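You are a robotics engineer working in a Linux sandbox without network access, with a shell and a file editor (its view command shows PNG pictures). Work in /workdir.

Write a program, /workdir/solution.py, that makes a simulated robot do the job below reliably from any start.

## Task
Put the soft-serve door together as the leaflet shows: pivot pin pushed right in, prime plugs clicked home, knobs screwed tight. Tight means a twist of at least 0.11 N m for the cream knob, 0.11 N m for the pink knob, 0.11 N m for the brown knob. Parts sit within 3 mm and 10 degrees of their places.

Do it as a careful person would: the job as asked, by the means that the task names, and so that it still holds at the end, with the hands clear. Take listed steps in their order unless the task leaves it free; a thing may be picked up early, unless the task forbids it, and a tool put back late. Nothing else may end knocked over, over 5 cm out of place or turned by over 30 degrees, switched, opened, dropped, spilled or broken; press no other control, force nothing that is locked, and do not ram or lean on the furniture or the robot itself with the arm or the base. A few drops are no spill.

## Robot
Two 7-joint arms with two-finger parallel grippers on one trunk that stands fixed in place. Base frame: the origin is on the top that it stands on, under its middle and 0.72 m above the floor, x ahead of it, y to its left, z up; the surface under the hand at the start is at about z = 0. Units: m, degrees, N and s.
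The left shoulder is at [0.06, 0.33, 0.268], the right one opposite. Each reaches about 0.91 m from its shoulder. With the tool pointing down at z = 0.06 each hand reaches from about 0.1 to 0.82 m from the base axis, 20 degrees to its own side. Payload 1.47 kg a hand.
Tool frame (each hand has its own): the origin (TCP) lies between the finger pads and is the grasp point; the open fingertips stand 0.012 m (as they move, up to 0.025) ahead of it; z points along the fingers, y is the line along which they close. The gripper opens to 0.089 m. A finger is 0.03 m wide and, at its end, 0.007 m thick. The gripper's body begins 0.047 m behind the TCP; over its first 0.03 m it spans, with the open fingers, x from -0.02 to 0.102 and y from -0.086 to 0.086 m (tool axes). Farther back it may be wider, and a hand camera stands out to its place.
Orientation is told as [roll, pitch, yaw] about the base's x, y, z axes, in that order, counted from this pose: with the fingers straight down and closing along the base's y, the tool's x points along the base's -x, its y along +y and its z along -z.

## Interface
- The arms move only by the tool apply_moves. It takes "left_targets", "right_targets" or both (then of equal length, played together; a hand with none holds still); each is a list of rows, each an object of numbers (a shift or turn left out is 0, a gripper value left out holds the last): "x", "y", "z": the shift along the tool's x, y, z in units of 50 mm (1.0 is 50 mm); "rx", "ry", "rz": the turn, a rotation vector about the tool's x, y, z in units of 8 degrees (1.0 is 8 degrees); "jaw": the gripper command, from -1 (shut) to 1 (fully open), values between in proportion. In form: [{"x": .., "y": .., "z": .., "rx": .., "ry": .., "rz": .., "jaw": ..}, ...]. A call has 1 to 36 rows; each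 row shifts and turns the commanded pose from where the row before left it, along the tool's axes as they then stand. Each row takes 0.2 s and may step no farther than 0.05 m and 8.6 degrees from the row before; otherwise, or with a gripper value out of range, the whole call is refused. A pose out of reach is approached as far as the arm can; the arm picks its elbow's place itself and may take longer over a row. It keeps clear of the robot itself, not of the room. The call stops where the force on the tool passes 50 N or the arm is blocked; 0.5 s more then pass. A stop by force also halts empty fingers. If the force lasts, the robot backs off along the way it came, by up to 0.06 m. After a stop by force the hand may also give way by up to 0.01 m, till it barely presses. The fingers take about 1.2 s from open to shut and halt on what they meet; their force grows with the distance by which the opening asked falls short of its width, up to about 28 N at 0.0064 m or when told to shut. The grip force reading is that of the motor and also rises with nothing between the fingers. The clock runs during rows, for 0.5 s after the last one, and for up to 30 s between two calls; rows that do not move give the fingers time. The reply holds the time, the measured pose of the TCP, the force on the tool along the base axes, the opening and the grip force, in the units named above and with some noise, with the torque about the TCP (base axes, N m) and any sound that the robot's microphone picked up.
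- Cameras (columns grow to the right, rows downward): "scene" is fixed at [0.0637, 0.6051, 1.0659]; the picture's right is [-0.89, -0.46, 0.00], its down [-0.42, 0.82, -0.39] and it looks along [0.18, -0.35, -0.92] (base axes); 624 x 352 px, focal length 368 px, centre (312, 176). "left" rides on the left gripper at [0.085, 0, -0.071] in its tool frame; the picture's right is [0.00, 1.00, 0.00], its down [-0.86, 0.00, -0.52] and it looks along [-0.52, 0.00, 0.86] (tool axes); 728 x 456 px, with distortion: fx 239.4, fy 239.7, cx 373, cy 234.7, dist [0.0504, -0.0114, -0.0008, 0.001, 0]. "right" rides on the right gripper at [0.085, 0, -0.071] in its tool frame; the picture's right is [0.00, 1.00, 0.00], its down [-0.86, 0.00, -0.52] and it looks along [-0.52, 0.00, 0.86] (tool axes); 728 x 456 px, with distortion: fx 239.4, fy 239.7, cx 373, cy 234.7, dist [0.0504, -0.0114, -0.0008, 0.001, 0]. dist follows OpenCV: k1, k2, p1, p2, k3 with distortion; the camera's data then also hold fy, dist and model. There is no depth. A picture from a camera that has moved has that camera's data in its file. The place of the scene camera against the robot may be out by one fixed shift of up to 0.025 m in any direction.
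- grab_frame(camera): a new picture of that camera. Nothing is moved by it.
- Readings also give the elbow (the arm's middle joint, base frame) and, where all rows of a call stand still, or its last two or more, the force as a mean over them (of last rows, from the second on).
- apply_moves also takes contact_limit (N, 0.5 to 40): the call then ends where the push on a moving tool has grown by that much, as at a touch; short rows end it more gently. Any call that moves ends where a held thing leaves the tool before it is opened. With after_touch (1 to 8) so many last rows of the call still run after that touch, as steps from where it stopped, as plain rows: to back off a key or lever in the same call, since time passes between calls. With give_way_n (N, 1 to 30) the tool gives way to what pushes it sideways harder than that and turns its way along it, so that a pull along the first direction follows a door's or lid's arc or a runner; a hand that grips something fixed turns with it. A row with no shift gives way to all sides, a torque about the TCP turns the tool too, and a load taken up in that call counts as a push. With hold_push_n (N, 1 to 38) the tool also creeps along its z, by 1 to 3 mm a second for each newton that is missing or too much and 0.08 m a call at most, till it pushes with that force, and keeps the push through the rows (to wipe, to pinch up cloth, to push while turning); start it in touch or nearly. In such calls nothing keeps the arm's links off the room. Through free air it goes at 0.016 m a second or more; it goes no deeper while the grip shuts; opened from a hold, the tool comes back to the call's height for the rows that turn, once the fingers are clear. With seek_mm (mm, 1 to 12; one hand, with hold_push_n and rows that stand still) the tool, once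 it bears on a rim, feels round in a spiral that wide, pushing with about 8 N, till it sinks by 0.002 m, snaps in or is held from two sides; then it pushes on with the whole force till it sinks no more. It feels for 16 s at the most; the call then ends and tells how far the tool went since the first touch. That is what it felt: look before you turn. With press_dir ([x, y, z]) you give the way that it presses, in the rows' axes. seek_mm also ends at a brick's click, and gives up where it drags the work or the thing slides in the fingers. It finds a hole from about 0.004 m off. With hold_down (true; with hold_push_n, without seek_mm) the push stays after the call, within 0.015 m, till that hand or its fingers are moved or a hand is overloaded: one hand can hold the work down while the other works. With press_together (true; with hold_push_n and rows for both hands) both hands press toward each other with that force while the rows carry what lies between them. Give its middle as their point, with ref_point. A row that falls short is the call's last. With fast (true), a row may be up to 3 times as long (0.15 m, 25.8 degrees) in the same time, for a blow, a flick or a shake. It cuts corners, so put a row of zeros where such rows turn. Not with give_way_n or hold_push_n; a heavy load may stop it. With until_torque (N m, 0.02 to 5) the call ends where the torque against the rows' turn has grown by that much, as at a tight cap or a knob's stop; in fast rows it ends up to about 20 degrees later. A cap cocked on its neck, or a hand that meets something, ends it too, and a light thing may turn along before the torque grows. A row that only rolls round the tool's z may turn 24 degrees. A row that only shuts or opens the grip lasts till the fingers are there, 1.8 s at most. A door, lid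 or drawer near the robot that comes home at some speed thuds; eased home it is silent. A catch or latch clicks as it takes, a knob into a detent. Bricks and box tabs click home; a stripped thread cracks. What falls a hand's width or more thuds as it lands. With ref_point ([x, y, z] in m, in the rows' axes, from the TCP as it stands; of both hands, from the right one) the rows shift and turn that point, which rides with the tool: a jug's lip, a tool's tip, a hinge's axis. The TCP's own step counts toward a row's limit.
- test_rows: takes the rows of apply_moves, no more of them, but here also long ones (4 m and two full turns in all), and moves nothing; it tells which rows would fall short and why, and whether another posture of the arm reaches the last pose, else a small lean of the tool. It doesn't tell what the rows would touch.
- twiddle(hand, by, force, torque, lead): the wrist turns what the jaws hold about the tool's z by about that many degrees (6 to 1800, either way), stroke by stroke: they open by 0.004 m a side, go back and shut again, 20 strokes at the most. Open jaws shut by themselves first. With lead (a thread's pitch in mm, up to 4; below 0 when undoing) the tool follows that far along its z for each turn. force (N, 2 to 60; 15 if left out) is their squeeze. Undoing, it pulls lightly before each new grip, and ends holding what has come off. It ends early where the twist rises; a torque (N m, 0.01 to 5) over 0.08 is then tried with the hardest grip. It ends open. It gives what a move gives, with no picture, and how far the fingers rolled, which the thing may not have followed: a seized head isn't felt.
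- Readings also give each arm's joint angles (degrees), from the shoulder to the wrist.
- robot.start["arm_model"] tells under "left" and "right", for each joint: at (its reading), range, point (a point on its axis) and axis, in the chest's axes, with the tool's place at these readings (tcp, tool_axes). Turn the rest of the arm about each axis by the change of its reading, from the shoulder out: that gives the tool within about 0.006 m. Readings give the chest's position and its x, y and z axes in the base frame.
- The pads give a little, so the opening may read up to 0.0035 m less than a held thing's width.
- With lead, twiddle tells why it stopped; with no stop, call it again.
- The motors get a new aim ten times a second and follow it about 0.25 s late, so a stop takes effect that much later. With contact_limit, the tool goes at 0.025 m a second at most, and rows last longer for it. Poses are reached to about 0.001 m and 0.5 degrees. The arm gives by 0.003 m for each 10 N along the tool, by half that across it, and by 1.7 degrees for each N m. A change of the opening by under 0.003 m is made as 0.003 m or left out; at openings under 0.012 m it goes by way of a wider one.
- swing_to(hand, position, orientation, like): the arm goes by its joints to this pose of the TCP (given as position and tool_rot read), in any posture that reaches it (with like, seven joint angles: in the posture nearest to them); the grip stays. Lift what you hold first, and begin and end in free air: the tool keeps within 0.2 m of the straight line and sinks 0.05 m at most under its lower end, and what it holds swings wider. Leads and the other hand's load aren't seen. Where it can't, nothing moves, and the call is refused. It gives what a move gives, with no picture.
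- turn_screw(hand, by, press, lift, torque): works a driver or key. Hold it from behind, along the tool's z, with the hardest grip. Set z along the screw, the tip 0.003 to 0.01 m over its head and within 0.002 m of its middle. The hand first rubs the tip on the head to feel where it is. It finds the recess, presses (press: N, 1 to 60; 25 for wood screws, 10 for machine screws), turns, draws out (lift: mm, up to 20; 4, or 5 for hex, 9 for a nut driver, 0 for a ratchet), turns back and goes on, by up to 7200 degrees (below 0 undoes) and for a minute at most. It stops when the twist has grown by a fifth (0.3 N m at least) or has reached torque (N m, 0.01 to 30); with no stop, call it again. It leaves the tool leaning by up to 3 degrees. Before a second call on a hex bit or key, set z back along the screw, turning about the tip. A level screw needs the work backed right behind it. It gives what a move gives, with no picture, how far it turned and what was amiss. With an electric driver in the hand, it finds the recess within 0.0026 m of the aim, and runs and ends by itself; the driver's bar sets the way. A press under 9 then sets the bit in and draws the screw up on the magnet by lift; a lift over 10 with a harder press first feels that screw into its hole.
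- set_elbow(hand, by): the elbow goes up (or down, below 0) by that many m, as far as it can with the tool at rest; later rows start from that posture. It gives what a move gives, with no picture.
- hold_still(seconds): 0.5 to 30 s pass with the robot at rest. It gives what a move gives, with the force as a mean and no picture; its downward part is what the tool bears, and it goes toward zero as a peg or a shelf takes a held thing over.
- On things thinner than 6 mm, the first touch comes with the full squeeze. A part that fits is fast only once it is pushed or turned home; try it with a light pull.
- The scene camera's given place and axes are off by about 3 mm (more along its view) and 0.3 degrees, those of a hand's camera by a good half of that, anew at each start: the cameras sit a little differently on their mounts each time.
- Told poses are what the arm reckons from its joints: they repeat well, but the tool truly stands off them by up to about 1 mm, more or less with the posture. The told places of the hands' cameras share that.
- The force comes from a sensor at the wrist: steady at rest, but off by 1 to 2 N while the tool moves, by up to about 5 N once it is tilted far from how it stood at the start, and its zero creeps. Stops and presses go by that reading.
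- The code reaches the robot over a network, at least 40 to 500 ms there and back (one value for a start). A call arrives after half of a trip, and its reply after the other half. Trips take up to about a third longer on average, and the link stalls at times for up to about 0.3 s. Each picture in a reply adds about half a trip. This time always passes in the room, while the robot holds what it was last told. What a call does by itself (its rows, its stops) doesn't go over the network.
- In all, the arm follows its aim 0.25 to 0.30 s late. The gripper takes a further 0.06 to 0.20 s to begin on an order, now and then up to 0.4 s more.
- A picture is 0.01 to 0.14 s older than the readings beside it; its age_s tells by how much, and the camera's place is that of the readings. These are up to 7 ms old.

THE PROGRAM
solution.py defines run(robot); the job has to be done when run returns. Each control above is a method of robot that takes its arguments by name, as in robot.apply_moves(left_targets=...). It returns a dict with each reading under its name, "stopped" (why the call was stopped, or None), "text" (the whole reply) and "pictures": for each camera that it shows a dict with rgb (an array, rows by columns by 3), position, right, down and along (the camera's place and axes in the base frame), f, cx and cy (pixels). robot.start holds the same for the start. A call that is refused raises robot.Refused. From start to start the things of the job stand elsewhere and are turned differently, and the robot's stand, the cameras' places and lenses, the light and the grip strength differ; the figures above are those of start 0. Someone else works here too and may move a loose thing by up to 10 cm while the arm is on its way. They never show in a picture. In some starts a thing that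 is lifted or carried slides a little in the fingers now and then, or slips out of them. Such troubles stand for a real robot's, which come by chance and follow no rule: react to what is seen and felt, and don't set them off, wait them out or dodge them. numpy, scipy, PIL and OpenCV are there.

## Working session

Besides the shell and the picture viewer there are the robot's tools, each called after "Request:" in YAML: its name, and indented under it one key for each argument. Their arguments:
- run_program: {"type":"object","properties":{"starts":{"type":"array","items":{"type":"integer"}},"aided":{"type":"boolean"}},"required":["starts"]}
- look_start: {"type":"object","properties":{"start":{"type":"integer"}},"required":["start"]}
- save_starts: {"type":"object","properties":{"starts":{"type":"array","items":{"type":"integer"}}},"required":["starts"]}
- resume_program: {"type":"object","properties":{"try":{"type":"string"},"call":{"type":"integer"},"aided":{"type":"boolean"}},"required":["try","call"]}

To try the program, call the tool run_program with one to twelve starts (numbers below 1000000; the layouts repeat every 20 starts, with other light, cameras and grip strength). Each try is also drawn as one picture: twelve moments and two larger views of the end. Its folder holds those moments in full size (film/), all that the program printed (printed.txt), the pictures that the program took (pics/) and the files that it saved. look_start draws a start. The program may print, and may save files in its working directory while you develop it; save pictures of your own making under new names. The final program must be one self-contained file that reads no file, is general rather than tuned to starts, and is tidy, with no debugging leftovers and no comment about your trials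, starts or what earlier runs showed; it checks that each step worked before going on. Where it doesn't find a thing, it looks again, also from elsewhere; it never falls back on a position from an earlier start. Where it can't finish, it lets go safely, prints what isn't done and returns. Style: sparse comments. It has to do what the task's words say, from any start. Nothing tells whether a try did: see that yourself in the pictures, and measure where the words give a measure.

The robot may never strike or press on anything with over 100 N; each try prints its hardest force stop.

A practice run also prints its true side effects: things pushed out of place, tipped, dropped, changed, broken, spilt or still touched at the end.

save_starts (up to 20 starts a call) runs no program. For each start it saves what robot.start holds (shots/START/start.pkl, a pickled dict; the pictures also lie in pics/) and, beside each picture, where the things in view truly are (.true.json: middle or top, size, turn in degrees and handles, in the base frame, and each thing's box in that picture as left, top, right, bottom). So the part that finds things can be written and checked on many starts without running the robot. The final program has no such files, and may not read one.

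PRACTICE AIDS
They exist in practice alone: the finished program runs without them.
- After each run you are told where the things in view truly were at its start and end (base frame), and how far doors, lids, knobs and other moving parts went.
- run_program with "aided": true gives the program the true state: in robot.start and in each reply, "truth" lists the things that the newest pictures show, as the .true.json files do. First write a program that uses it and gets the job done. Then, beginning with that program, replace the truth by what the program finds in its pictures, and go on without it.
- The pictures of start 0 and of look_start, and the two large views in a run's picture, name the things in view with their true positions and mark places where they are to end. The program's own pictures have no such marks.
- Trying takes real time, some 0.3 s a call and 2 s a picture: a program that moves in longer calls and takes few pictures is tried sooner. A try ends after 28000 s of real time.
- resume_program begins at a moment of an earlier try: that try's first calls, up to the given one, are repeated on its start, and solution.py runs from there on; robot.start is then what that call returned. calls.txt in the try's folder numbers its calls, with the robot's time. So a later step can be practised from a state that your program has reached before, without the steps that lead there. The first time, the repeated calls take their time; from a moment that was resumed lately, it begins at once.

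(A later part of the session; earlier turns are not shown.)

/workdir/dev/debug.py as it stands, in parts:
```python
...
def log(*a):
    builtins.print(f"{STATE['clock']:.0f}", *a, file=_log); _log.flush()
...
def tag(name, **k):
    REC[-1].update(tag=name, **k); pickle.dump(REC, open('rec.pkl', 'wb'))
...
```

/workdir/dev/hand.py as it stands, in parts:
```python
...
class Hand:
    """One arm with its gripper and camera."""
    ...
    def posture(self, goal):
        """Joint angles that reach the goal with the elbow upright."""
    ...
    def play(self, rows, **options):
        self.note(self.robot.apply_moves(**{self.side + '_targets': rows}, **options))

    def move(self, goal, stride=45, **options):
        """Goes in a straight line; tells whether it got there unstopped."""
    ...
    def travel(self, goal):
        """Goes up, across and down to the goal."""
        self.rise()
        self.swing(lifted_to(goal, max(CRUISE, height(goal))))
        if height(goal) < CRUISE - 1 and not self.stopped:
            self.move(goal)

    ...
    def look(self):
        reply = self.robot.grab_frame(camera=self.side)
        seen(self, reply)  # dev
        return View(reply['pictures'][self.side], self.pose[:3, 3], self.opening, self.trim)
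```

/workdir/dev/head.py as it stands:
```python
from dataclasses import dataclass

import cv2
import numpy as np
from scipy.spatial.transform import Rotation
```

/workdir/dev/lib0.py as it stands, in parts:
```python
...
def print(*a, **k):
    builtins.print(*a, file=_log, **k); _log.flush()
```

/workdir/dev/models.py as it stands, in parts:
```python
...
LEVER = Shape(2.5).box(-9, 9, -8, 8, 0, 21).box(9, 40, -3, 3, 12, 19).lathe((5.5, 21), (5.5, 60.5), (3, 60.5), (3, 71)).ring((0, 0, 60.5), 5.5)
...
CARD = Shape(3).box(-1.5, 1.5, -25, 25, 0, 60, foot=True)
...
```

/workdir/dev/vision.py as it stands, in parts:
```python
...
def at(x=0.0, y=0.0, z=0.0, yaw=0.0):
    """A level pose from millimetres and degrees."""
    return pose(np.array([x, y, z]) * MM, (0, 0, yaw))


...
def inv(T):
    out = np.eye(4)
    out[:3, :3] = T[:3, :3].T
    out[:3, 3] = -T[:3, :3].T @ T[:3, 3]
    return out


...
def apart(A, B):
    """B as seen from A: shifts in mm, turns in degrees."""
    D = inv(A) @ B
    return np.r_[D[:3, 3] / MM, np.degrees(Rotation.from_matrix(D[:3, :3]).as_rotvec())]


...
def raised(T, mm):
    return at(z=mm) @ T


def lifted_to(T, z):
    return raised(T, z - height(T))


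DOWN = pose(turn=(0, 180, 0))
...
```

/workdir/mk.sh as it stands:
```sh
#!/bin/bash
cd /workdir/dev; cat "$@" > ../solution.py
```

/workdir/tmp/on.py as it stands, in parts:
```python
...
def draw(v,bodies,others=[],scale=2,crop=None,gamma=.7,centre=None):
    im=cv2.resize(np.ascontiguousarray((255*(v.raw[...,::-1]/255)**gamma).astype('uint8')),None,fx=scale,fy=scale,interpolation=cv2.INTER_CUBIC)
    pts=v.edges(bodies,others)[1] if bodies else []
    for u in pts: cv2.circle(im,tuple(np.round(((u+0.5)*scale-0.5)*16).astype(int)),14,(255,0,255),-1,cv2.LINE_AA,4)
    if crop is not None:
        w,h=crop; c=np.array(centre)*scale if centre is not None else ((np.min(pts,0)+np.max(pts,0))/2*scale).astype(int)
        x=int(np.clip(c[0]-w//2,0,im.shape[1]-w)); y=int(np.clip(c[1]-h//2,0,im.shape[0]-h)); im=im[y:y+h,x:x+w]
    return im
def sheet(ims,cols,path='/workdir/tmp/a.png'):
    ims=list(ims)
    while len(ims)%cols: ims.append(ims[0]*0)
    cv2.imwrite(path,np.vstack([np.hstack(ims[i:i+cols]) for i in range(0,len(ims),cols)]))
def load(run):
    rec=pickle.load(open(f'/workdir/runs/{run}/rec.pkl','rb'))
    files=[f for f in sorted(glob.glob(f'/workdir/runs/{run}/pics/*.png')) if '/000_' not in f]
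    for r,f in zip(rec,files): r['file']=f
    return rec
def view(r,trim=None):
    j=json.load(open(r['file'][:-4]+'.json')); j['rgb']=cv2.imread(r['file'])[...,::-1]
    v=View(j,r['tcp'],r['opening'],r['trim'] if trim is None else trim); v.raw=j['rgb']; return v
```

View /workdir/tmp/a.png

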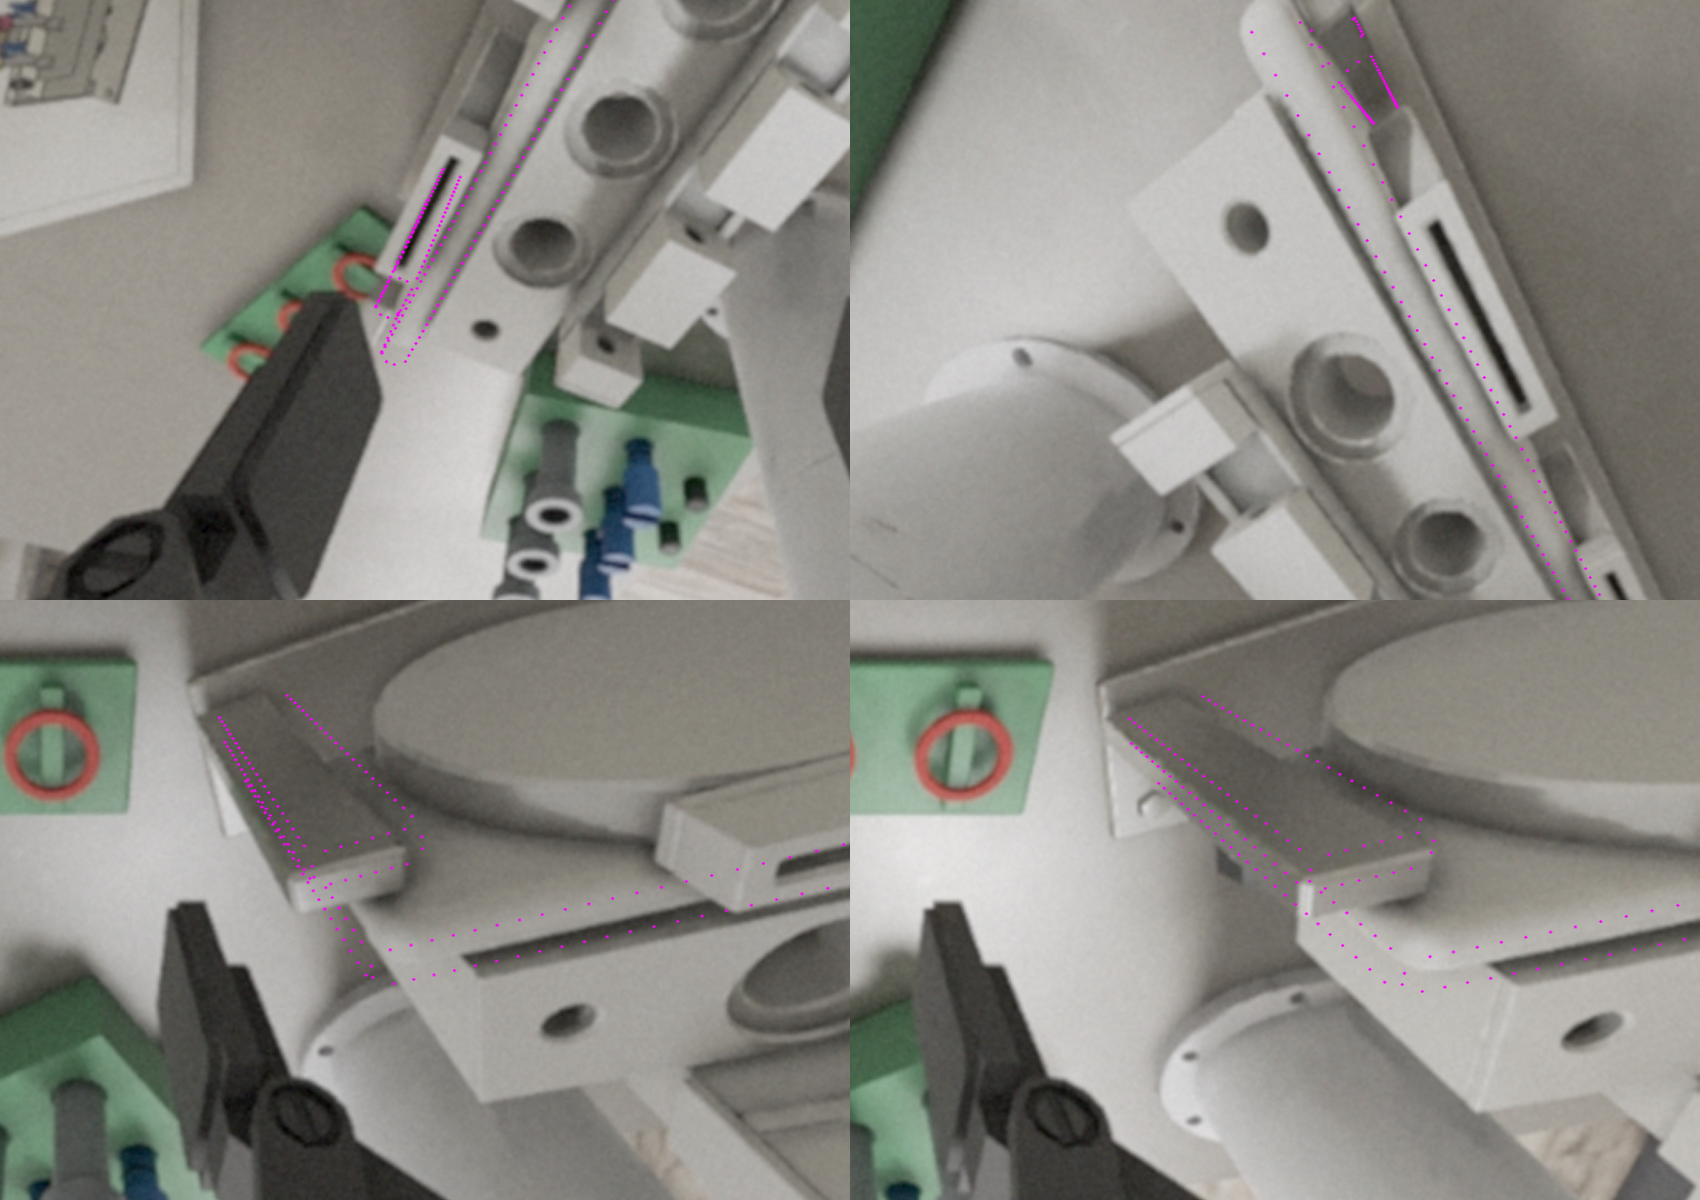

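```bash
cd /workdir
for s in 8 5 14; do echo == $s; grep -e PART -e HELD -e LEFT runs/014_start$s/log.txt | sed 's/array//; s/  */ /g; s/HELD //' | awk '/PART/{printf "\n%s %s:",$3,$4; next} /lifted|seated/{next} {$1=""; printf "%s |",$0}'; echo; done
```

```text
== 8

left seal: gripped 21.7 (([ 1.1, 0.6, -0.1]), 0, 0) | hover 21.7 (([ 1. , -0.1, 0.5]), 0, 0) | LEFT 7.5 |
middle seal: gripped 21.1 (([ 0.4, 0.8, -0.2]), 0, 0) | hover 21.1 (([0.9, 0.8, 0. ]), 0, 0) | LEFT 7.0 |
right seal: gripped 21.7 (([ 0.9, 0.3, -0.4]), 0, 0) | hover 21.7 (([ 0.7, 0.2, -0.4]), 0, 0) | LEFT 6.6 |
left liner: gripped 33.5 (([ 0.8, -0.1, -0.3]), 0, 0) | hover 33.5 (([ 0.3, 0.1, -0.9]), 0, 0) | LEFT -0.6 |
middle liner: gripped 33.5 (([ 0.7, 0.2, -0.5]), 0, 0) | hover 33.5 (([ 0.7, 0. , -0.5]), 0, 0) | LEFT -0.4 |
right liner: gripped 33.5 (([ 0.6, 0.1, -1. ]), 0, 0) | hover 33.5 (([ 0.4, -0.5, -0.3]), 0, 0) | LEFT -0.8 |
left valve: gripped 24.8 (([ 0.5, -0.2, -0.2]), 0, 0) | hover 24.8 (([ 0.4, 0.1, -0.1]), 0, 1) | LEFT -0.5 |
middle valve: gripped 24.8 (([ 0.6, -0.1, -0.4]), 0, 0) | hover 24.8 (([ 0.3, 0.4, -0.6]), 0, 0) | LEFT -0.6 |
right valve: gripped 24.8 (([ 0.3, -0. , -0.6]), 0, 0) | hover 24.8 (([-0.3, -0.2, -0.5]), 0, 0) | LEFT -0.6 |
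left lever: gripped 10.9 (([-0.3, 0.3, -0.1]), 1, 0) | hover 10.9 (([-0.2, -0.2, 0.6]), 0, 0) | LEFT -0.3 |
middle lever: gripped 10.9 (([ 0.3, 0.4, -0.5]), 1, 0) | hover 10.9 (([0.3, 0.5, 0. ]), 1, 0) | LEFT -0.9 |
right lever: gripped 10.9 (([ 0.4, 0.4, -0.5]), 1, 0) | hover 10.9 (([-0.2, 0.7, -0.8]), 1, 0) | LEFT -0.7 |
pivot pin: gripped 5.6 (([0.5, 0. , 0.9]), -110, 90) | hover 5.6 (([0.4, 1. , 1.2]), -179, 90) | LEFT 68.4 |
vanilla card: gripped 2.8 (([ 0.2, -0.1, 0.3]), 0, 0) | hover 2.8 (([1. , 0.2, 0.7]), 1, 0) | LEFT 11.2 | stuck 2.8 (([0.7, 0.1, 0.4]), 1, 0) |
== 5

left seal: gripped 22.0 (([ 0.6, -0.5, -0.3]), 0, 0) | hover 22.0 (([ 0.7, -0.4, -0.7]), 0, 0) | LEFT 6.3 |
middle seal: gripped 21.7 (([ 0.6, -0.4, -0.3]), 0, 0) | hover 21.3 (([ 0.3, -0.5, -0.2]), 0, 0) | LEFT 7.5 |
right seal: gripped 19.6 (([ 0.8, -0.3, -0.4]), 0, 0) | hover 19.6 (([ 0.4, -0.1, -1.2]), 0, 0) | LEFT 7.5 |
left liner: gripped 33.6 (([-0. , 0.3, -0.2]), 0, 0) | hover 33.6 (([ 0.2, -0.1, 0.4]), 0, 0) | LEFT -0.5 |
middle liner: gripped 33.6 (([-0.2, 0. , -0.4]), 0, 0) | hover 33.6 (([-0.2, 0.1, -0.7]), 0, 0) | LEFT -0.3 |
right liner: gripped 33.6 (([ 0. , 0.4, -0. ]), 0, 0) | hover 33.6 (([-0.3, 0.4, -0. ]), 0, 0) | LEFT -0.4 |
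left valve: gripped 24.9 (([-0.1, 0. , -0.3]), 0, 0) | hover 24.9 (([ 0.4, -0.9, -0.6]), 0, 0) | LEFT -0.7 |
middle valve: gripped 24.9 (([-0.2, 0.2, -0.2]), 0, 0) | hover 24.9 (([-0.4, -0.9, -0.7]), 0, 0) | LEFT -0.7 |
right valve: gripped 24.9 (([-0.3, 0.3, -0. ]), 0, 0) | hover 24.9 (([ 0.3, 0.3, -0.6]), 0, 0) | LEFT -0.5 |
left lever: gripped 10.8 (([-0. , -0.5, -0.5]), -1, 0) | hover 10.8 (([ 0.2, -0.1, 0.4]), 0, 0) | LEFT -1.1 |
middle lever: gripped 10.8 (([ 0.2, 0.1, -0.3]), -1, 0) | hover 10.8 (([ 0. , -0.8, 0. ]), 0, 0) | LEFT -0.3 |
right lever: gripped 10.8 (([ 0.1, -0.1, 0.1]), -1, 0) | hover 10.8 (([-0.1, -0.9, 0.8]), -1, 0) | LEFT 20.8 | stuck 10.8 (([-0.3, -0.6, 1.1]), -1, 1) |
== 14

left seal: gripped 21.1 (([ 1.1, 0.2, -0.7]), 1, 0) | hover 21.1 (([-0.2, 0.5, -0.8]), 0, 0) | LEFT 6.8 |
middle seal: gripped 21.6 (([ 0.7, 0.8, -0.3]), 1, 0) | hover 21.6 (([ 0.5, -0.3, -0.4]), 0, 0) | LEFT 7.2 |
right seal: gripped 21.1 (([ 1. , 0.4, -0.4]), 0, 0) | hover 21.1 (([ 0.4, 0.7, -0.1]), 0, 0) | LEFT 6.9 |
left liner: gripped 33.6 (([ 0.6, 1.4, -1.1]), 1, 0) | hover 32.9 (([-0.4, 0.6, -1. ]), 10, 0) | LEFT -1.2 |
middle liner: gripped 33.6 (([ 0.4, 0.2, -0.8]), 1, 0) | hover 33.6 (([-0.5, -0.1, -0.9]), 0, 0) | LEFT -0.6 |
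right liner: gripped 33.6 (([ 0.3, 1.1, -0.8]), 1, 1) | hover 33.6 (([-0.4, 0.5, -1.1]), 0, 1) | LEFT -1.0 |
left valve:
```

```bash
cd /workdir && tail -n 4 runs/014_start8/calls.txt | cut -c1-200; tail -n 4 runs/014_start5/calls.txt | cut -c1-200; tail -n 8 runs/014_start8/log.txt | cut -c1-250;  tail -n 8 runs/014_start5/log.txt | cut -c1-250; cat > tmp/t7.py <<'EOF'
exec(open('/workdir/tmp/on.py').read())
ims=[]
for run,S in (('014_start8',CARD),('014_start5',LEVER)):
    rec=load(run)
    for r in rec:
        if r['tag']=='stuck' or (r['tag']=='hover' and r['part']==rec[-1]['part']):
            v=view(r); T=v.tool@inv(r['grip'])
            ims.append(draw(v,[],scale=4,crop=(850,700),centre=(373,225)))
sheet(ims,2)
EOF
python3 tmp/t7.py
```

```text
321 500.4 s grab_frame
322 502.4 s apply_moves
323 502.7 s grab_frame
324 503.2 s grab_frame
271 353.7 s grab_frame
272 355.3 s apply_moves
273 355.5 s grab_frame
274 355.7 s grab_frame
500     picture 100
500 HELD hover 2.8 (array([1. , 0.2, 0.7]), 1, 0)
502     move<insert [279.1 303.7 199.9   0.   -0.   89.6] w 2.8 24.8 F [0.1, 0.9, 1.0] q [  8 -54  -1 162  -1  71 -82] stopped in row 1 (left hand): the force on the tool changed by as much as was asked; the commanded pose now lies on the row's line,
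502 LEFT 11.2
502     picture 101
502 HELD stuck 2.8 (array([0.7, 0.1, 0.4]), 1, 0)
502 TROUBLE vanilla card stuck
502     picture 102
354     picture 86
354 HELD hover 10.8 (array([-0.1, -0.9,  0.8]), -1, 0)
355     move<insert [ 203.8 -304.1  209.5   -0.2   -0.2  179.9] w 10.8 28.0 F [-0.1, -0.3, 0.5] q [  9 -77   1 168   1  89   9] stopped in row 1 (right hand): the force on the tool changed by as much as was asked; the commanded pose now lies on the r
355 LEFT 20.8
355     picture 87
355 HELD stuck 10.8 (array([-0.3, -0.6,  1.1]), -1, 1)
355 TROUBLE right lever stuck
355     picture 88
```

View /workdir/tmp/a.png

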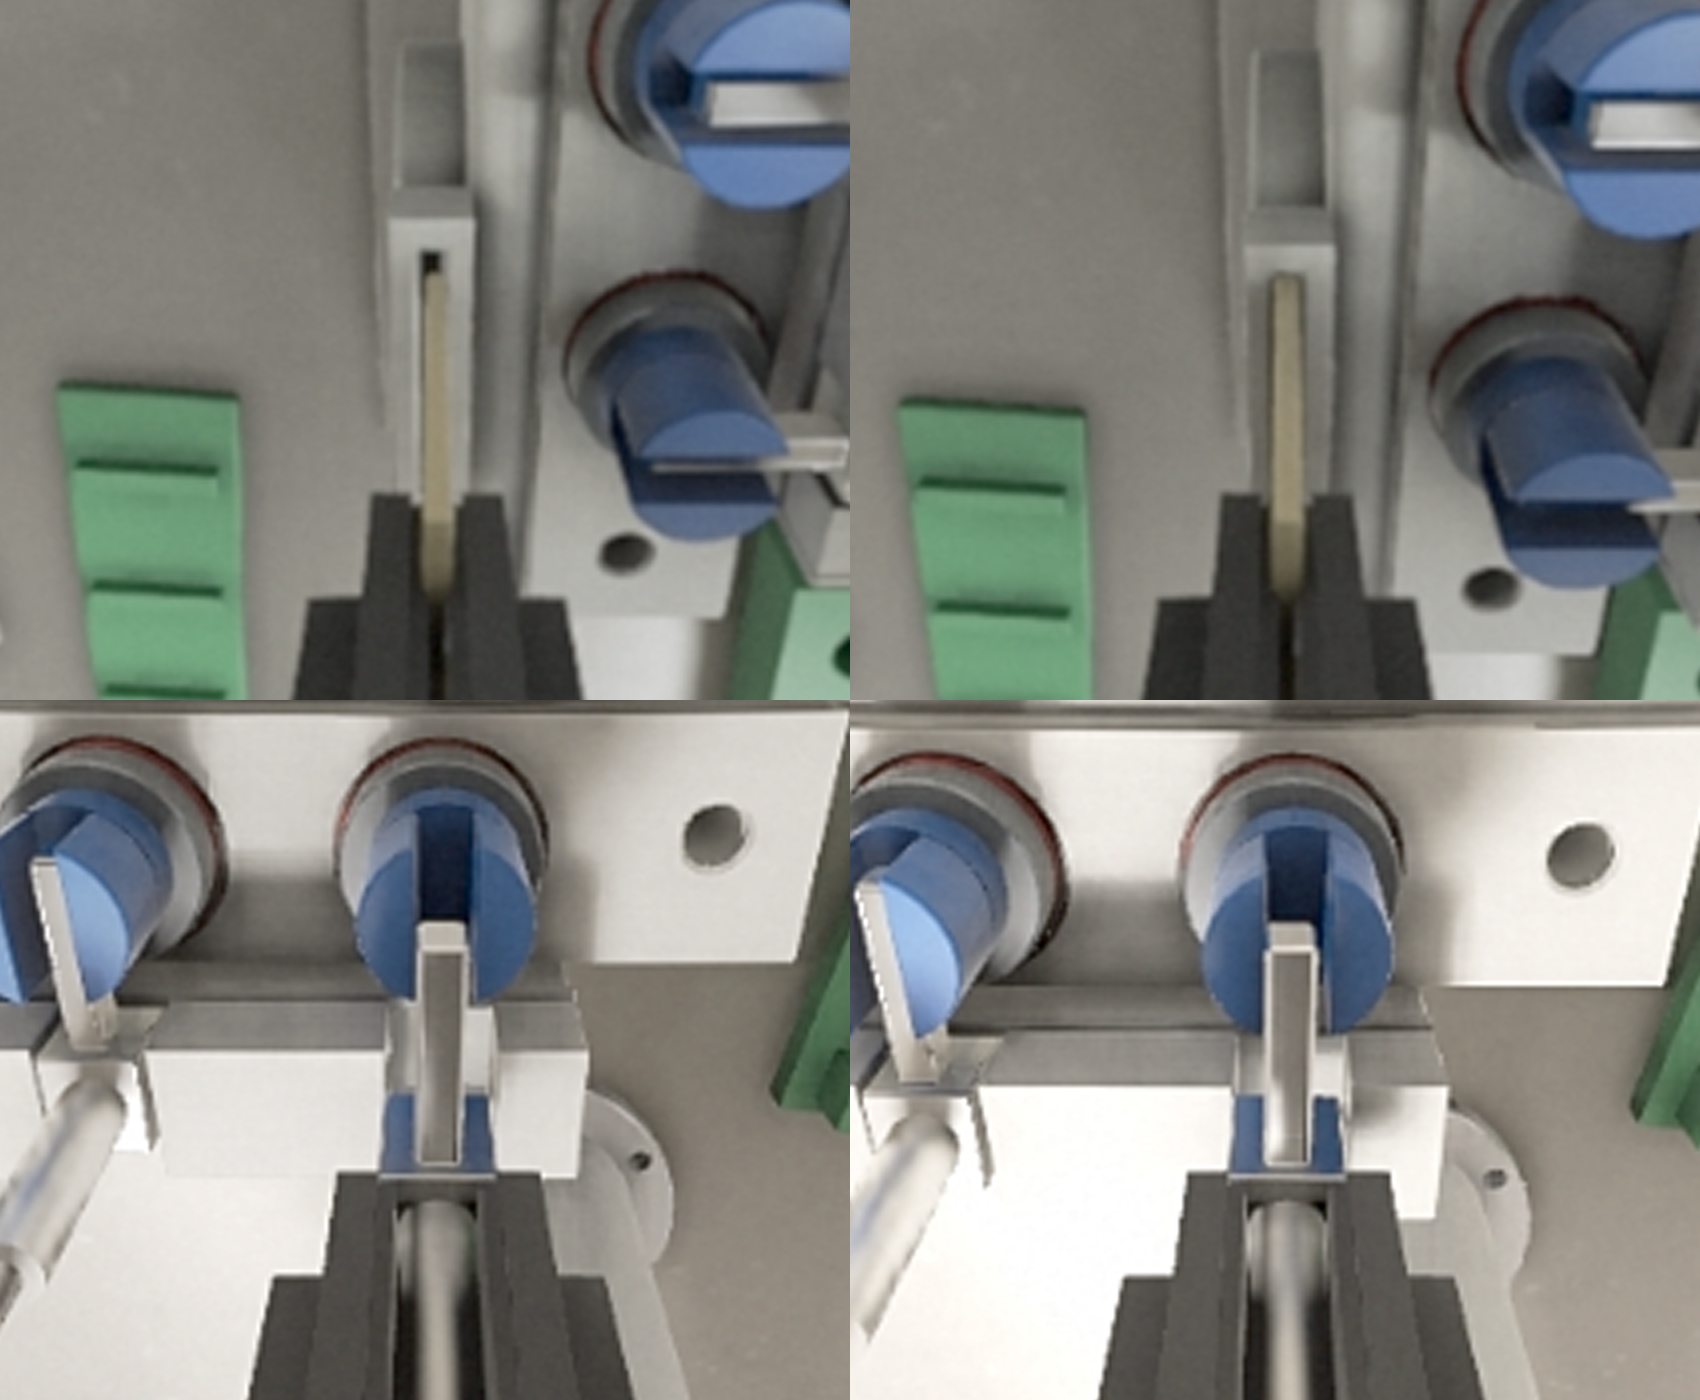

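```bash
cd /workdir && cat > dev/e13.py <<'EOF'


def run(robot):
    side = 'left' if robot.start['left_position'][2] < robot.start['right_position'][2] else 'right'
    h = Hand(robot, side)
    h.play([{}] * 3, hold_push_n=5, seek_mm=2.5)
    h.aim = h.pose
    h.look(); tag('x')
    log(h.text)
    h.move(raised(h.aim, -25), contact_limit=6)
    h.look(); tag('x')
EOF
./mk.sh head.py debug.py vision.py models.py hand.py e13.py
```

```text
(no output)
```

Request:
resume_program:
  try: "014_start8"
  call: 323
  aided: true

```text
start 8: the program ran to its end; ended at 509 s after 4 calls; force stops 0; side effects: ss card0 is still touched; picture: runs/017_start8/film.png
truly, at the start (base frame, m): spout seal middle [0.384, 0.522, 0.021], turned -95.0 degrees; spout liner middle [0.125, 0.579, 0.052], turned -89.0 degrees; draw valve middle [0.07, 0.578, 0.048], turned -89.0 degrees; draw lever middle [0.23, -0.028, 0.042], turned -88.0 degrees; spout seal middle [0.379, 0.467, 0.021], turned -95.0 degrees; spout liner middle [0.126, 0.524, 0.052], turned -89.0 degrees; draw valve middle [0.071, 0.523, 0.048], turned -89.0 degrees; draw lever middle [0.233, -0.083, 0.042], turned -88.0 degrees; spout seal middle [0.375, 0.412, 0.021], turned -95.0 degrees; spout liner middle [0.127, 0.469, 0.052], turned -89.0 degrees; draw valve middle [0.072, 0.468, 0.048], turned -89.0 degrees; draw lever middle [0.235, -0.138, 0.042], turned -88.0 degrees; pivot pin middle [0.342, -0.082, 0.032], turned 16.0 degrees; vanilla card middle [0.164, -0.126, 0.045], turned -88.0 degrees; chocolate card middle [0.16, -0.046, 0.045], turned -88.0 degrees; cream knob middle [0.287, -0.081, 0.039], turned -88.0 degrees
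truly, at the end (base frame, m): spout seal middle [0.235, 0.305, 0.124], turned -94.0 degrees; spout liner middle [0.236, 0.305, 0.091], turned -90.0 degrees; draw valve middle [0.236, 0.305, 0.122], turned -90.0 degrees; draw lever middle [0.219, 0.305, 0.173], turned -90.0 degrees; spout seal middle [0.236, 0.249, 0.124], turned -89.0 degrees; spout liner middle [0.236, 0.249, 0.091], turned -89.0 degrees; draw valve middle [0.236, 0.249, 0.122], turned -91.0 degrees; draw lever middle [0.218, 0.25, 0.173], turned -90.0 degrees; spout seal middle [0.236, 0.195, 0.124], turned -89.0 degrees; spout liner middle [0.236, 0.195, 0.091], turned -120.0 degrees; draw valve middle [0.236, 0.195, 0.122], turned -90.0 degrees; draw lever middle [0.219, 0.195, 0.173], turned -89.0 degrees; pivot pin middle [0.203, 0.237, 0.147], turned 1.0 degrees; vanilla card middle [0.279, 0.304, 0.152], turned -90.0 degrees; chocolate card middle [0.16, -0.046, 0.045], turned -88.0 degrees; cream knob middle [0.287, -0.081, 0.039], turned -88.0 degrees
```

Request:
resume_program:
  try: "014_start5"
  call: 273
  aided: true

```text
start 5: the program ran to its end; ended at 362 s after 4 calls; force stops 0; side effects: ss lever2 is still touched; picture: runs/018_start5/film.png
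truly, at the start (base frame, m): spout seal middle [0.384, 0.04, 0.021], turned -109.0 degrees; spout liner middle [0.215, 0.117, 0.052], turned -88.0 degrees; draw valve middle [0.16, 0.115, 0.048], turned -88.0 degrees; draw lever middle [0.192, -0.467, 0.042], turned -98.0 degrees; spout seal middle [0.366, -0.012, 0.021], turned -109.0 degrees; spout liner middle [0.217, 0.062, 0.052], turned -88.0 degrees; draw valve middle [0.162, 0.06, 0.048], turned -88.0 degrees; draw lever middle [0.184, -0.522, 0.042], turned -98.0 degrees; spout seal middle [0.348, -0.064, 0.021], turned -109.0 degrees; draw valve middle [0.164, 0.005, 0.048], turned -88.0 degrees; draw lever middle [0.176, -0.576, 0.042], turned -98.0 degrees; pivot pin middle [0.292, -0.541, 0.032], turned 5.0 degrees; vanilla card middle [0.108, -0.551, 0.045], turned -98.0 degrees; chocolate card middle [0.12, -0.472, 0.045], turned -98.0 degrees; cream knob middle [0.238, -0.53, 0.039], turned -98.0 degrees; pink knob middle [0.23, -0.584, 0.039], turned -98.0 degrees
truly, at the end (base frame, m): spout seal middle [0.235, -0.195, 0.124], turned -93.0 degrees; spout liner middle [0.235, -0.194, 0.091], turned -92.0 degrees; draw valve middle [0.236, -0.194, 0.122], turned -90.0 degrees; draw lever middle [0.219, -0.194, 0.173], turned -90.0 degrees; spout seal middle [0.235, -0.249, 0.124], turned -89.0 degrees; spout liner middle [0.235, -0.25, 0.091], turned -90.0 degrees; draw valve middle [0.235, -0.249, 0.122], turned -90.0 degrees; draw lever middle [0.219, -0.249, 0.173], turned -90.0 degrees; spout seal middle [0.235, -0.304, 0.124], turned -89.0 degrees; spout liner middle [0.236, -0.305, 0.091], turned -90.0 degrees; draw valve middle [0.236, -0.305, 0.122], turned -90.0 degrees; draw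 lever middle [0.219, -0.304, 0.172], turned -90.0 degrees; pivot pin middle [0.292, -0.541, 0.032], turned 5.0 degrees; vanilla card middle [0.108, -0.551, 0.045], turned -98.0 degrees; chocolate card middle [0.12, -0.472, 0.045], turned -98.0 degrees; cream knob middle [0.238, -0.53, 0.039], turned -98.0 degrees
```

```bash
cd /workdir && for r in 017_start8 018_start5; do grep -e '^[0-9]' runs/$r/log.txt | cut -c1-600; done
```

```text
503     __init__<run<<module> [279.1 303.6 199.7   0.   -0.   89.6] w 2.8 24.9 F [0.0, 0.7, 0.9] q [  8 -54  -1 162  -1  71 -82] taken
507     run<<module> [278.3 304.  188.7  -0.2  -0.   90.1] w 2.8 24.6 F [0.3, -0.1, 1.0] q [  8 -54  -2 164  -1  69 -82] the left tool went since the first touch: [-0.0007, 0.0005, -0.0112] | stopped in row 3 (left hand): it sank and bears again, or is held from two sides; the commanded pose is now the measured one
507     picture 0
507 clock: 506.7
508     move<run [278.9 303.9 188.6  -0.2   0.   90. ] w 2.8 24.6 F [-0.1, 0.1, 1.2] q [  8 -53  -2 164  -1  69 -82] stopped in row 1 (left hand): the force on the tool changed by as much as was asked; the commanded pose now lies on the row's line, as far along as the tool got
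508     picture 1
356     __init__<run<<module> [ 203.7 -304.1  209.3   -0.2   -0.2  179.9] w 10.8 28.2 F [-0.1, -0.2, 0.3] q [  9 -77   1 168   1  89   9] taken
361     run<<module> [ 203.4 -304.4  188.3    0.1   -0.  -179.6] w 10.8 28.4 F [0.1, -0.2, 0.2] q [  9 -79   1 172   1  87   9] the right tool went since the first touch: [0.0, -0.0004, -0.0209] | stopped in row 3 (right hand): it sank and bears again, or is held from two sides; the commanded pose is now the measured one
361     picture 0
361 clock: 360.6
362     move<run [ 203.5 -304.4  188.2    0.1   -0.  -179.6] w 10.8 27.9 F [-0.2, -0.1, 0.4] q [  9 -79   1 172   1  87   9] stopped in row 1 (right hand): the force on the tool changed by as much as was asked; the commanded pose now lies on the row's line, as far along as the tool got
362     picture 1
```

```bash
cd /workdir && tail -n 3 runs/014_start14/calls.txt | cut -c1-200; tail -n 7 runs/014_start14/log.txt | cut -c1-250; cat > dev/e13.py <<'EOF'


def run(robot):
    h = Hand(robot, 'right')
    for x, y, z, yaw in ((136, 178, 320, 199), (136, 178, 150, 199), (136, 178, 97, 199), (154, 126, 97, 199), (172, 74, 97, 199), (98, 136, 68, 199), (116, 83, 68, 199), (136, 178, 97, 170), (136, 178, 97, 230), (136, 178, 260, 199), (136, 178, 400, 199)):
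        goal = at(x, y, z, yaw) @ DOWN
        poses = [h.pose, lifted_to(goal, 320), goal]
        rows = [dict(zip(('x', 'y', 'z', 'rx', 'ry', 'rz'), (apart(a, b) / (50, 50, 50, 8, 8, 8)).tolist())) for a, b in zip(poses, poses[1:])]
        r = robot.test_rows(right_targets=rows)
        log((x, y, z, yaw), h.posture(goal), r['text'], [k for k in r if k != 'text'])
    goal = at(136, 178, 320, 199) @ DOWN
    h.move(goal)
    h.look(); tag('x')
    h.move(lifted_to(goal, 150), contact_limit=4)
    robot.grab_frame(camera='scene'); robot.grab_frame(camera='left')
EOF
./mk.sh head.py debug.py vision.py models.py hand.py e13.py
```

```text
144 180.1 s grab_frame
145 181.3 s apply_moves
146 181.5 s grab_frame
180     move<insert [ 235.6 -205.5  195.6    0.     0.1  179.7] w 43.9 0.0 F [0.0, 0.0, -0.3] q [ 34 -55   1 164   1  71  35] head pan, tilt: [-21.5, 63.1]
180     picture 46
180 PART left valve
180 GRIP 0 0
181     move<rise [ 235.9 -205.5  319.6    0.     0.1  179.7] w 43.9 0.0 F [0.0, 0.0, -0.3] q [ 34 -53   1 143   0  90  35] head pan, tilt: [-21.5, 63.1]
181 TROUBLE left valve it found no way there; nothing moved
181     picture 47
```

Request:
resume_program:
  try: "014_start14"
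  call: 145
  aided: true

```text
start 14: the program ran to its end; ended at 188 s after 16 calls; force stops 0; side effects: none; picture: runs/019_start14/film.png
truly, at the start (base frame, m): spout seal middle [0.327, 0.18, 0.021], turned -89.0 degrees; spout liner middle [0.188, 0.196, 0.052], turned -71.0 degrees; draw valve middle [0.136, 0.178, 0.048], turned -71.0 degrees; draw lever middle [0.21, -0.424, 0.042], turned -71.0 degrees; spout seal middle [0.327, 0.125, 0.021], turned -89.0 degrees; spout liner middle [0.206, 0.144, 0.052], turned -71.0 degrees; draw valve middle [0.154, 0.126, 0.048], turned -71.0 degrees; draw lever middle [0.227, -0.476, 0.042], turned -71.0 degrees; spout seal middle [0.328, 0.07, 0.021], turned -89.0 degrees; spout liner middle [0.224, 0.091, 0.052], turned -71.0 degrees; draw valve middle [0.172, 0.074, 0.048], turned -71.0 degrees; draw lever middle [0.245, -0.528, 0.042], turned -71.0 degrees; pivot pin middle [0.332, -0.444, 0.032], turned 33.0 degrees; vanilla card middle [0.173, -0.537, 0.045], turned -71.0 degrees; chocolate card middle [0.148, -0.461, 0.045], turned -71.0 degrees; cream knob middle [0.279, -0.458, 0.039], turned -71.0 degrees
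truly, at the end (base frame, m): spout seal middle [0.236, -0.096, 0.124], turned -91.0 degrees; spout liner middle [0.235, -0.095, 0.091], turned -78.0 degrees; draw valve middle [0.136, 0.178, 0.048], turned -71.0 degrees; draw lever middle [0.21, -0.424, 0.042], turned -71.0 degrees; spout seal middle [0.236, -0.15, 0.124], turned -90.0 degrees; spout liner middle [0.236, -0.15, 0.091], turned -90.0 degrees; draw valve middle [0.154, 0.126, 0.048], turned -71.0 degrees; draw lever middle [0.227, -0.476, 0.042], turned -71.0 degrees; spout seal middle [0.235, -0.206, 0.124], turned -89.0 degrees; spout liner middle [0.235, -0.206, 0.091], turned -82.0 degrees; draw valve middle [0.172, 0.074, 0.048], turned -71.0 degrees; pivot pin middle [0.332, -0.444, 0.032], turned 33.0 degrees; vanilla card middle [0.173, -0.537, 0.045], turned -71.0 degrees; chocolate card middle [0.148, -0.461, 0.045], turned -71.0 degrees; cream knob middle [0.279, -0.458, 0.039], turned -71.0 degrees; pink knob middle [0.297, -0.511, 0.039], turned -71.0 degrees
```

```bash
cd /workdir && cat runs/019_start14/log.txt | cut -c1-700; ls runs/019_start14/pics
```

```text
181     __init__<run<<module> [ 235.9 -205.6  319.6    0.     0.1  179.7] w 43.9 0.0 F [0.0, 0.0, -0.3] q [ 34 -53   1 143   0  90  35] head pan, tilt: [-21.5, 63.1]
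181 (136, 178, 320, 199) [81.5  6.8  0.  93.7 -0.  79.5 62.5] right hand would fall short: row 1, 2 (row 1: the arm would meet the other arm; short by 0.017 m and 1.0 degrees; no clear posture reaches the last pose from here) ['stopped', 'right hand would fall short', 'truth', 'pictures']
181 (136, 178, 150, 199) [ 81.5  13.1   0.  114.    0.   52.9  62.5] right hand would fall short: row 1, 2 (row 1: the arm would meet the other arm; short by 0.017 m and 1.0 degrees; no clear posture reaches the last pose from here; it does with the tool turned by [14.0, 5.0, 0.0] degrees about the base axes) ['stopped', 'right hand would fall short', 'truth', 'pictures']
181 (136, 178, 97, 199) [ 81.5  17.9   0.  116.9   0.   45.1  62.5] right hand would fall short: row 1, 2 (row 1: the arm would meet the other arm; short by 0.017 m and 1.0 degrees; no clear posture reaches the last pose from here; it does with the tool turned by [14.0, 5.0, 0.0] degrees about the base axes) ['stopped', 'right hand would fall short', 'truth', 'pictures']
181 (154, 126, 97, 199) [ 78.3  10.1   0.  128.    0.   41.9  59.3] every row is in reach ['stopped', 'every row is in reach', 'truth', 'pictures']
181 (172, 74, 97, 199) [ 74.5   2.5   0.  137.9  -0.   39.6  55.5] every row is in reach ['stopped', 'every row is in reach', 'truth', 'pictures']
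181 (98, 136, 68, 199) [ 85.3  14.    0.  128.6   0.   37.4  66.3] right hand would fall short: row 1, 2 (row 1: the arm would meet the other arm; short by 0.013 m and 1.0 degrees; another posture of the arm reaches the last pose) ['stopped', 'right hand would fall short', 'truth', 'pictures']
181 (116, 83, 68, 199) [ 82.3   6.1   0.  139.5  -0.   34.4  63.3] every row is in reach ['stopped', 'every row is in reach', 'truth', 'pictures']
181 (136, 178, 97, 170) [ 81.5  17.9   0.  116.9   0.   45.1  91.5] right hand would fall short: row 1, 2 (row 1: the arm would meet the other arm; short by 0.005 m and 0.0 degrees; no clear posture reaches the last pose from here; it does with the tool turned by [15.0, -3.0, 0.0] degrees about the base axes) ['stopped', 'right hand would fall short', 'truth', 'pictures']
181 (136, 178, 97, 230) [ 81.5  17.9   0.  116.9   0.   45.1  31.5] right hand would fall short: row 1, 2 (row 1: the arm would meet the other arm; short by 0.029 m and 4.0 degrees; no clear posture reaches the last pose from here; it does with the tool turned by [10.0, 12.0, 0.0] degrees about the base axes) ['stopped', 'right hand would fall short', 'truth', 'pictures']
181 (136, 178, 260, 199) [ 81.5   7.3   0.  102.8  -0.   69.9  62.5] right hand would fall short: row 1, 2 (row 1: the arm would meet the other arm; short by 0.017 m and 1.0 degrees; no clear posture reaches the last pose from here) ['stopped', 'right hand would fall short', 'truth', 'pictures']
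181 (136, 178, 400, 199) [81.5  9.6  0.  76.8 -0.  93.6 62.5] right hand would fall short: row 1 (row 1: the arm would meet the other arm; short by 0.017 m and 1.0 degrees; another posture of the arm reaches the last pose) ['stopped', 'right hand would fall short', 'truth', 'pictures']
185     move<run [ 139.9  161.5  319.6    0.1    0.1 -161.7] w 43.9 0.1 F [0.0, 0.1, 0.0] q [43  5 39 98 -3 79 65] right hand out of reach, approached as far as the arm can: row 9 (row 9: the arm would meet the other arm; short by 0.017 m and 1.0 degrees) | head pan, tilt: [-21.5, 63.1]
185     picture 0
187     move<run [ 139.7  161.5  308.7    0.2    0.1 -161.7] w 43.9 0.0 F [-0.2, 0.0, 0.0] q [43  5 39 99 -3 77 65] right hand out of reach, approached as far as the arm can: row 1 (row 1: the arm would meet the other arm; short by 0.032 m and 0.0 degrees) | head pan, tilt: [-21.5, 63.1]
184_right.json
184_right.png
187_scene.json
187_scene.png
188_left.json
188_left.png
```

```bash
cd /workdir && cat > dev/e13.py <<'EOF'


def run(robot):
    h, s = Hand(robot, 'right'), Hand(robot, 'left')
    for park in ((60, 750, 400, 200), (250, 720, 400, 200), (400, 600, 400, 180)):
      s.travel(at(*park) @ DOWN)
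      log('PARK', park)
      for x, y, z, yaw in ((136, 178, 320, 199), (136, 178, 97, 199), (98, 136, 68, 199), (136, 178, 97, 170), (136, 178, 97, 150), (120, 190, 97, 170), (100, 180, 68, 100)):
        goal = at(x, y, z, yaw) @ DOWN
        poses = [h.pose, lifted_to(goal, 320), goal]
        rows = [dict(zip(('x', 'y', 'z', 'rx', 'ry', 'rz'), (apart(a, b) / (50, 50, 50, 8, 8, 8)).tolist())) for a, b in zip(poses, poses[1:])]
        r = robot.test_rows(right_targets=rows)
        log((x, y, z, yaw), r['text'])
      robot.grab_frame(camera='scene')
EOF
./mk.sh head.py debug.py vision.py models.py hand.py e13.py; python3 - <<'EOF'
import pickle
for s in range(20):
    d=pickle.load(open(f'/workdir/shots/{s}/start.pkl','rb'))
    print(s,d['left_position'],d['right_position'],d['chest position'])
EOF
```

```text
0 [0.0679, 0.7303, 0.3467] [0.388, 0.0585, 0.3314] [0.0, -0.0, 0.268]
1 [0.0674, 0.7303, 0.3375] [0.3887, 0.0491, 0.311] [-0.0002, 0.0001, 0.2681]
2 [0.068, 0.7305, 0.4019] [0.4623, 0.0184, 0.3357] [-0.0001, 0.0002, 0.268]
3 [0.0685, 0.7304, 0.335] [0.3913, 0.0127, 0.416] [-0.0001, -0.0001, 0.2682]
4 [0.4129, 0.4364, 0.3668] [0.4628, 0.012, 0.3367] [-0.0001, -0.0, 0.2681]
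5 [0.4616, -0.0321, 0.3506] [0.0682, -0.7306, 0.415] [-0.0001, 0.0001, 0.2678]
6 [0.0687, 0.7303, 0.4116] [0.3912, 0.0136, 0.3797] [0.0001, -0.0002, 0.2681]
7 [0.0684, 0.7305, 0.3231] [0.4632, 0.0123, 0.3664] [0.0002, 0.0001, 0.268]
8 [0.0686, 0.7305, 0.4032] [0.3855, 0.0671, 0.3386] [-0.0001, -0.0002, 0.2679]
9 [0.3909, -0.0323, 0.2889] [0.068, -0.7303, 0.357] [-0.0001, 0.0, 0.2681]
10 [0.0691, 0.7305, 0.3545] [0.3912, 0.0147, 0.4018] [-0.0001, 0.0, 0.268]
11 [0.3185, -0.0332, 0.3954] [0.0684, -0.7306, 0.3406] [-0.0001, -0.0001, 0.2681]
12 [0.4623, -0.0267, 0.3456] [0.2963, -0.4436, 0.4052] [-0.0002, 0.0, 0.2681]
13 [0.4626, -0.0123, 0.3619] [0.0681, -0.7308, 0.3295] [-0.0001, -0.0002, 0.2681]
14 [0.3917, -0.0018, 0.4158] [0.1127, -0.7273, 0.3774] [-0.0, 0.0001, 0.268]
15 [0.0687, 0.7303, 0.3432] [0.3873, 0.0589, 0.3177] [0.0001, 0.0, 0.2679]
16 [0.3914, -0.0144, 0.4134] [0.0679, -0.7307, 0.3386] [-0.0, 0.0001, 0.268]
17 [0.0684, 0.7303, 0.3687] [0.3905, 0.0253, 0.405] [0.0001, 0.0001, 0.2682]
18 [0.0683, 0.7307, 0.3588] [0.3916, 0.0112, 0.3773] [0.0, -0.0, 0.2681]
19 [0.318, -0.0302, 0.3926] [0.0686, -0.7302, 0.3443] [-0.0001, 0.0, 0.268]
```

Request:
resume_program:
  try: "014_start14"
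  call: 145
  aided: true

```text
start 14: the program ran to its end; ended at 189 s after 27 calls; force stops 0; side effects: none; picture: runs/020_start14/film.png
truly, at the start (base frame, m): spout seal middle [0.327, 0.18, 0.021], turned -89.0 degrees; spout liner middle [0.188, 0.196, 0.052], turned -71.0 degrees; draw valve middle [0.136, 0.178, 0.048], turned -71.0 degrees; draw lever middle [0.21, -0.424, 0.042], turned -71.0 degrees; spout seal middle [0.327, 0.125, 0.021], turned -89.0 degrees; spout liner middle [0.206, 0.144, 0.052], turned -71.0 degrees; draw valve middle [0.154, 0.126, 0.048], turned -71.0 degrees; draw lever middle [0.227, -0.476, 0.042], turned -71.0 degrees; spout seal middle [0.328, 0.07, 0.021], turned -89.0 degrees; spout liner middle [0.224, 0.091, 0.052], turned -71.0 degrees; draw valve middle [0.172, 0.074, 0.048], turned -71.0 degrees; draw lever middle [0.245, -0.528, 0.042], turned -71.0 degrees; pivot pin middle [0.332, -0.444, 0.032], turned 33.0 degrees; vanilla card middle [0.173, -0.537, 0.045], turned -71.0 degrees; chocolate card middle [0.148, -0.461, 0.045], turned -71.0 degrees; cream knob middle [0.279, -0.458, 0.039], turned -71.0 degrees
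truly, at the end (base frame, m): spout seal middle [0.236, -0.096, 0.124], turned -91.0 degrees; spout liner middle [0.235, -0.095, 0.091], turned -78.0 degrees; draw valve middle [0.136, 0.178, 0.048], turned -71.0 degrees; draw lever middle [0.21, -0.424, 0.042], turned -71.0 degrees; spout seal middle [0.236, -0.15, 0.124], turned -90.0 degrees; spout liner middle [0.236, -0.15, 0.091], turned -90.0 degrees; draw valve middle [0.154, 0.126, 0.048], turned -71.0 degrees; draw lever middle [0.227, -0.476, 0.042], turned -71.0 degrees; spout seal middle [0.235, -0.206, 0.124], turned -89.0 degrees; spout liner middle [0.235, -0.206, 0.091], turned -82.0 degrees; draw valve middle [0.172, 0.074, 0.048], turned -71.0 degrees; draw lever middle [0.245, -0.528, 0.042], turned -71.0 degrees; pivot pin middle [0.332, -0.444, 0.032], turned 33.0 degrees; vanilla card middle [0.173, -0.537, 0.045], turned -71.0 degrees; chocolate card middle [0.148, -0.461, 0.045], turned -71.0 degrees; cream knob middle [0.279, -0.458, 0.039], turned -71.0 degrees
```

```bash
cd /workdir && cat runs/020_start14/log.txt | sed 's/right hand would fall short//; s/the arm would meet the other arm/OTHER/' | cut -c1-260
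```

```text
181     __init__<run<<module> [ 235.9 -205.6  319.6    0.     0.1  179.7] w 43.9 0.0 F [0.0, 0.0, -0.3] q [ 34 -53   1 143   0  90  35] head pan, tilt: [-21.5, 63.1]
181     __init__<run<<module> [ 300.1  500.3  360.1   -0.1    0.1 -179.9] w 88.8 0.2 F [0.1, -0.3, 0.0] q [-33 -35  -1 127  -1  88 -34] head pan, tilt: [-21.5, 63.1]
184     swing<travel<run [  61.5  749.9  400.2   -0.    -0.2 -160. ] w 88.8 0.2 F [0.3, 0.0, -0.2] q [-86 -10  -3  99  -1  91 -69] head pan, tilt: [-21.5, 63.1]
184 PARK (60, 750, 400, 200)
184 (136, 178, 320, 199) : row 1, 2 (row 1: OTHER; short by 0.017 m and 1.0 degrees; no clear posture reaches the last pose from here; it does with the tool turned by [14.0, 5.0, 0.0] degrees about the base axes)
184 (136, 178, 97, 199) : row 1, 2 (row 1: OTHER; short by 0.017 m and 1.0 degrees; another posture of the arm reaches the last pose)
184 (98, 136, 68, 199) every row is in reach
184 (136, 178, 97, 170) : row 1, 2 (row 1: OTHER; short by 0.014 m and 0.0 degrees; another posture of the arm reaches the last pose)
184 (136, 178, 97, 150) every row is in reach
184 (120, 190, 97, 170) : row 1, 2 (row 1: OTHER; short by 0.03 m and 1.0 degrees; another posture of the arm reaches the last pose)
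184 (100, 180, 68, 100) : row 2 (row 2: OTHER; short by 0.239 m and 0.0 degrees; another posture of the arm reaches the last pose)
187     swing<travel<run [ 249.5  720.1  399.8   -0.    -0.2 -160. ] w 88.8 0.1 F [0.2, -0.2, -0.1] q [-62  -7  -2  96   0  91 -44] head pan, tilt: [-21.5, 63.1]
187 PARK (250, 720, 400, 200)
187 (136, 178, 320, 199) : row 1, 2 (row 1: OTHER; short by 0.031 m and 2.0 degrees; no clear posture reaches the last pose from here; it does with the tool turned by [28.0, 10.0, 0.0] degrees about the base axes)
187 (136, 178, 97, 199) : row 1, 2 (row 1: OTHER; short by 0.031 m and 2.0 degrees; another posture of the arm reaches the last pose)
187 (98, 136, 68, 199) every row is in reach
187 (136, 178, 97, 170) : row 1, 2 (row 1: OTHER; short by 0.02 m and 0.0 degrees; another posture of the arm reaches the last pose)
187 (136, 178, 97, 150) : row 2 (row 2: OTHER; short by 0.214 m and 0.0 degrees; another posture of the arm reaches the last pose)
187 (120, 190, 97, 170) : row 1, 2 (row 1: OTHER; short by 0.042 m and 1.0 degrees; no clear posture reaches the last pose from here; it does with the tool turned by [15.0, -3.0, 0.0] degrees about the base axes)
187 (100, 180, 68, 100) : row 1, 2 (row 1: OTHER; short by 0.018 m and 3.0 degrees; another posture of the arm reaches the last pose)
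189     swing<travel<run [ 399.7  600.   399.6    0.    -0.  -180. ] w 88.8 0.0 F [0.2, 0.3, -0.1] q [-38  -7   0  96   0  91 -38] head pan, tilt: [-21.5, 63.1]
189 PARK (400, 600, 400, 180)
189 (136, 178, 320, 199) : row 1, 2 (row 1: OTHER; short by 0.033 m and 2.0 degrees; no clear posture reaches the last pose from here)
189 (136, 178, 97, 199) : row 1, 2 (row 1: OTHER; short by 0.033 m and 2.0 degrees; no clear posture reaches the last pose from here; it does with the tool turned by [14.0, 5.0, 0.0] degrees about the base axes)
189 (98, 136, 68, 199) : row 1 (row 1: OTHER; short by 0.006 m and 0.0 degrees; another posture of the arm reaches the last pose)
189 (136, 178, 97, 170) : row 1, 2 (row 1: OTHER; short by 0.014 m and 0.0 degrees; no clear posture reaches the last pose from here; it does with the tool turned by [15.0, -3.0, 0.0] degrees about the base axes)
189 (136, 178, 97, 150) : row 1, 2 (row 1: OTHER; short by 0.008 m and 1.0 degrees; no clear posture reaches the last pose from here; it does with the tool turned by [13.0, -7.0, 0.0] degrees about the base axes)
189 (120, 190, 97, 170) : row 1, 2 (row 1: OTHER; short by 0.036 m and 1.0 degrees; no clear posture reaches the last pose from here; it does with the tool turned by [15.0, -3.0, 0.0] degrees about the base axes)
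189 (100, 180, 68, 100) : row 1, 2 (row 1: OTHER; short by 0.026 m and 5.0 degrees; no clear posture reaches the last pose from here; it does with the tool turned by [3.0, -15.0, 0.0] degrees about the base axes)
```

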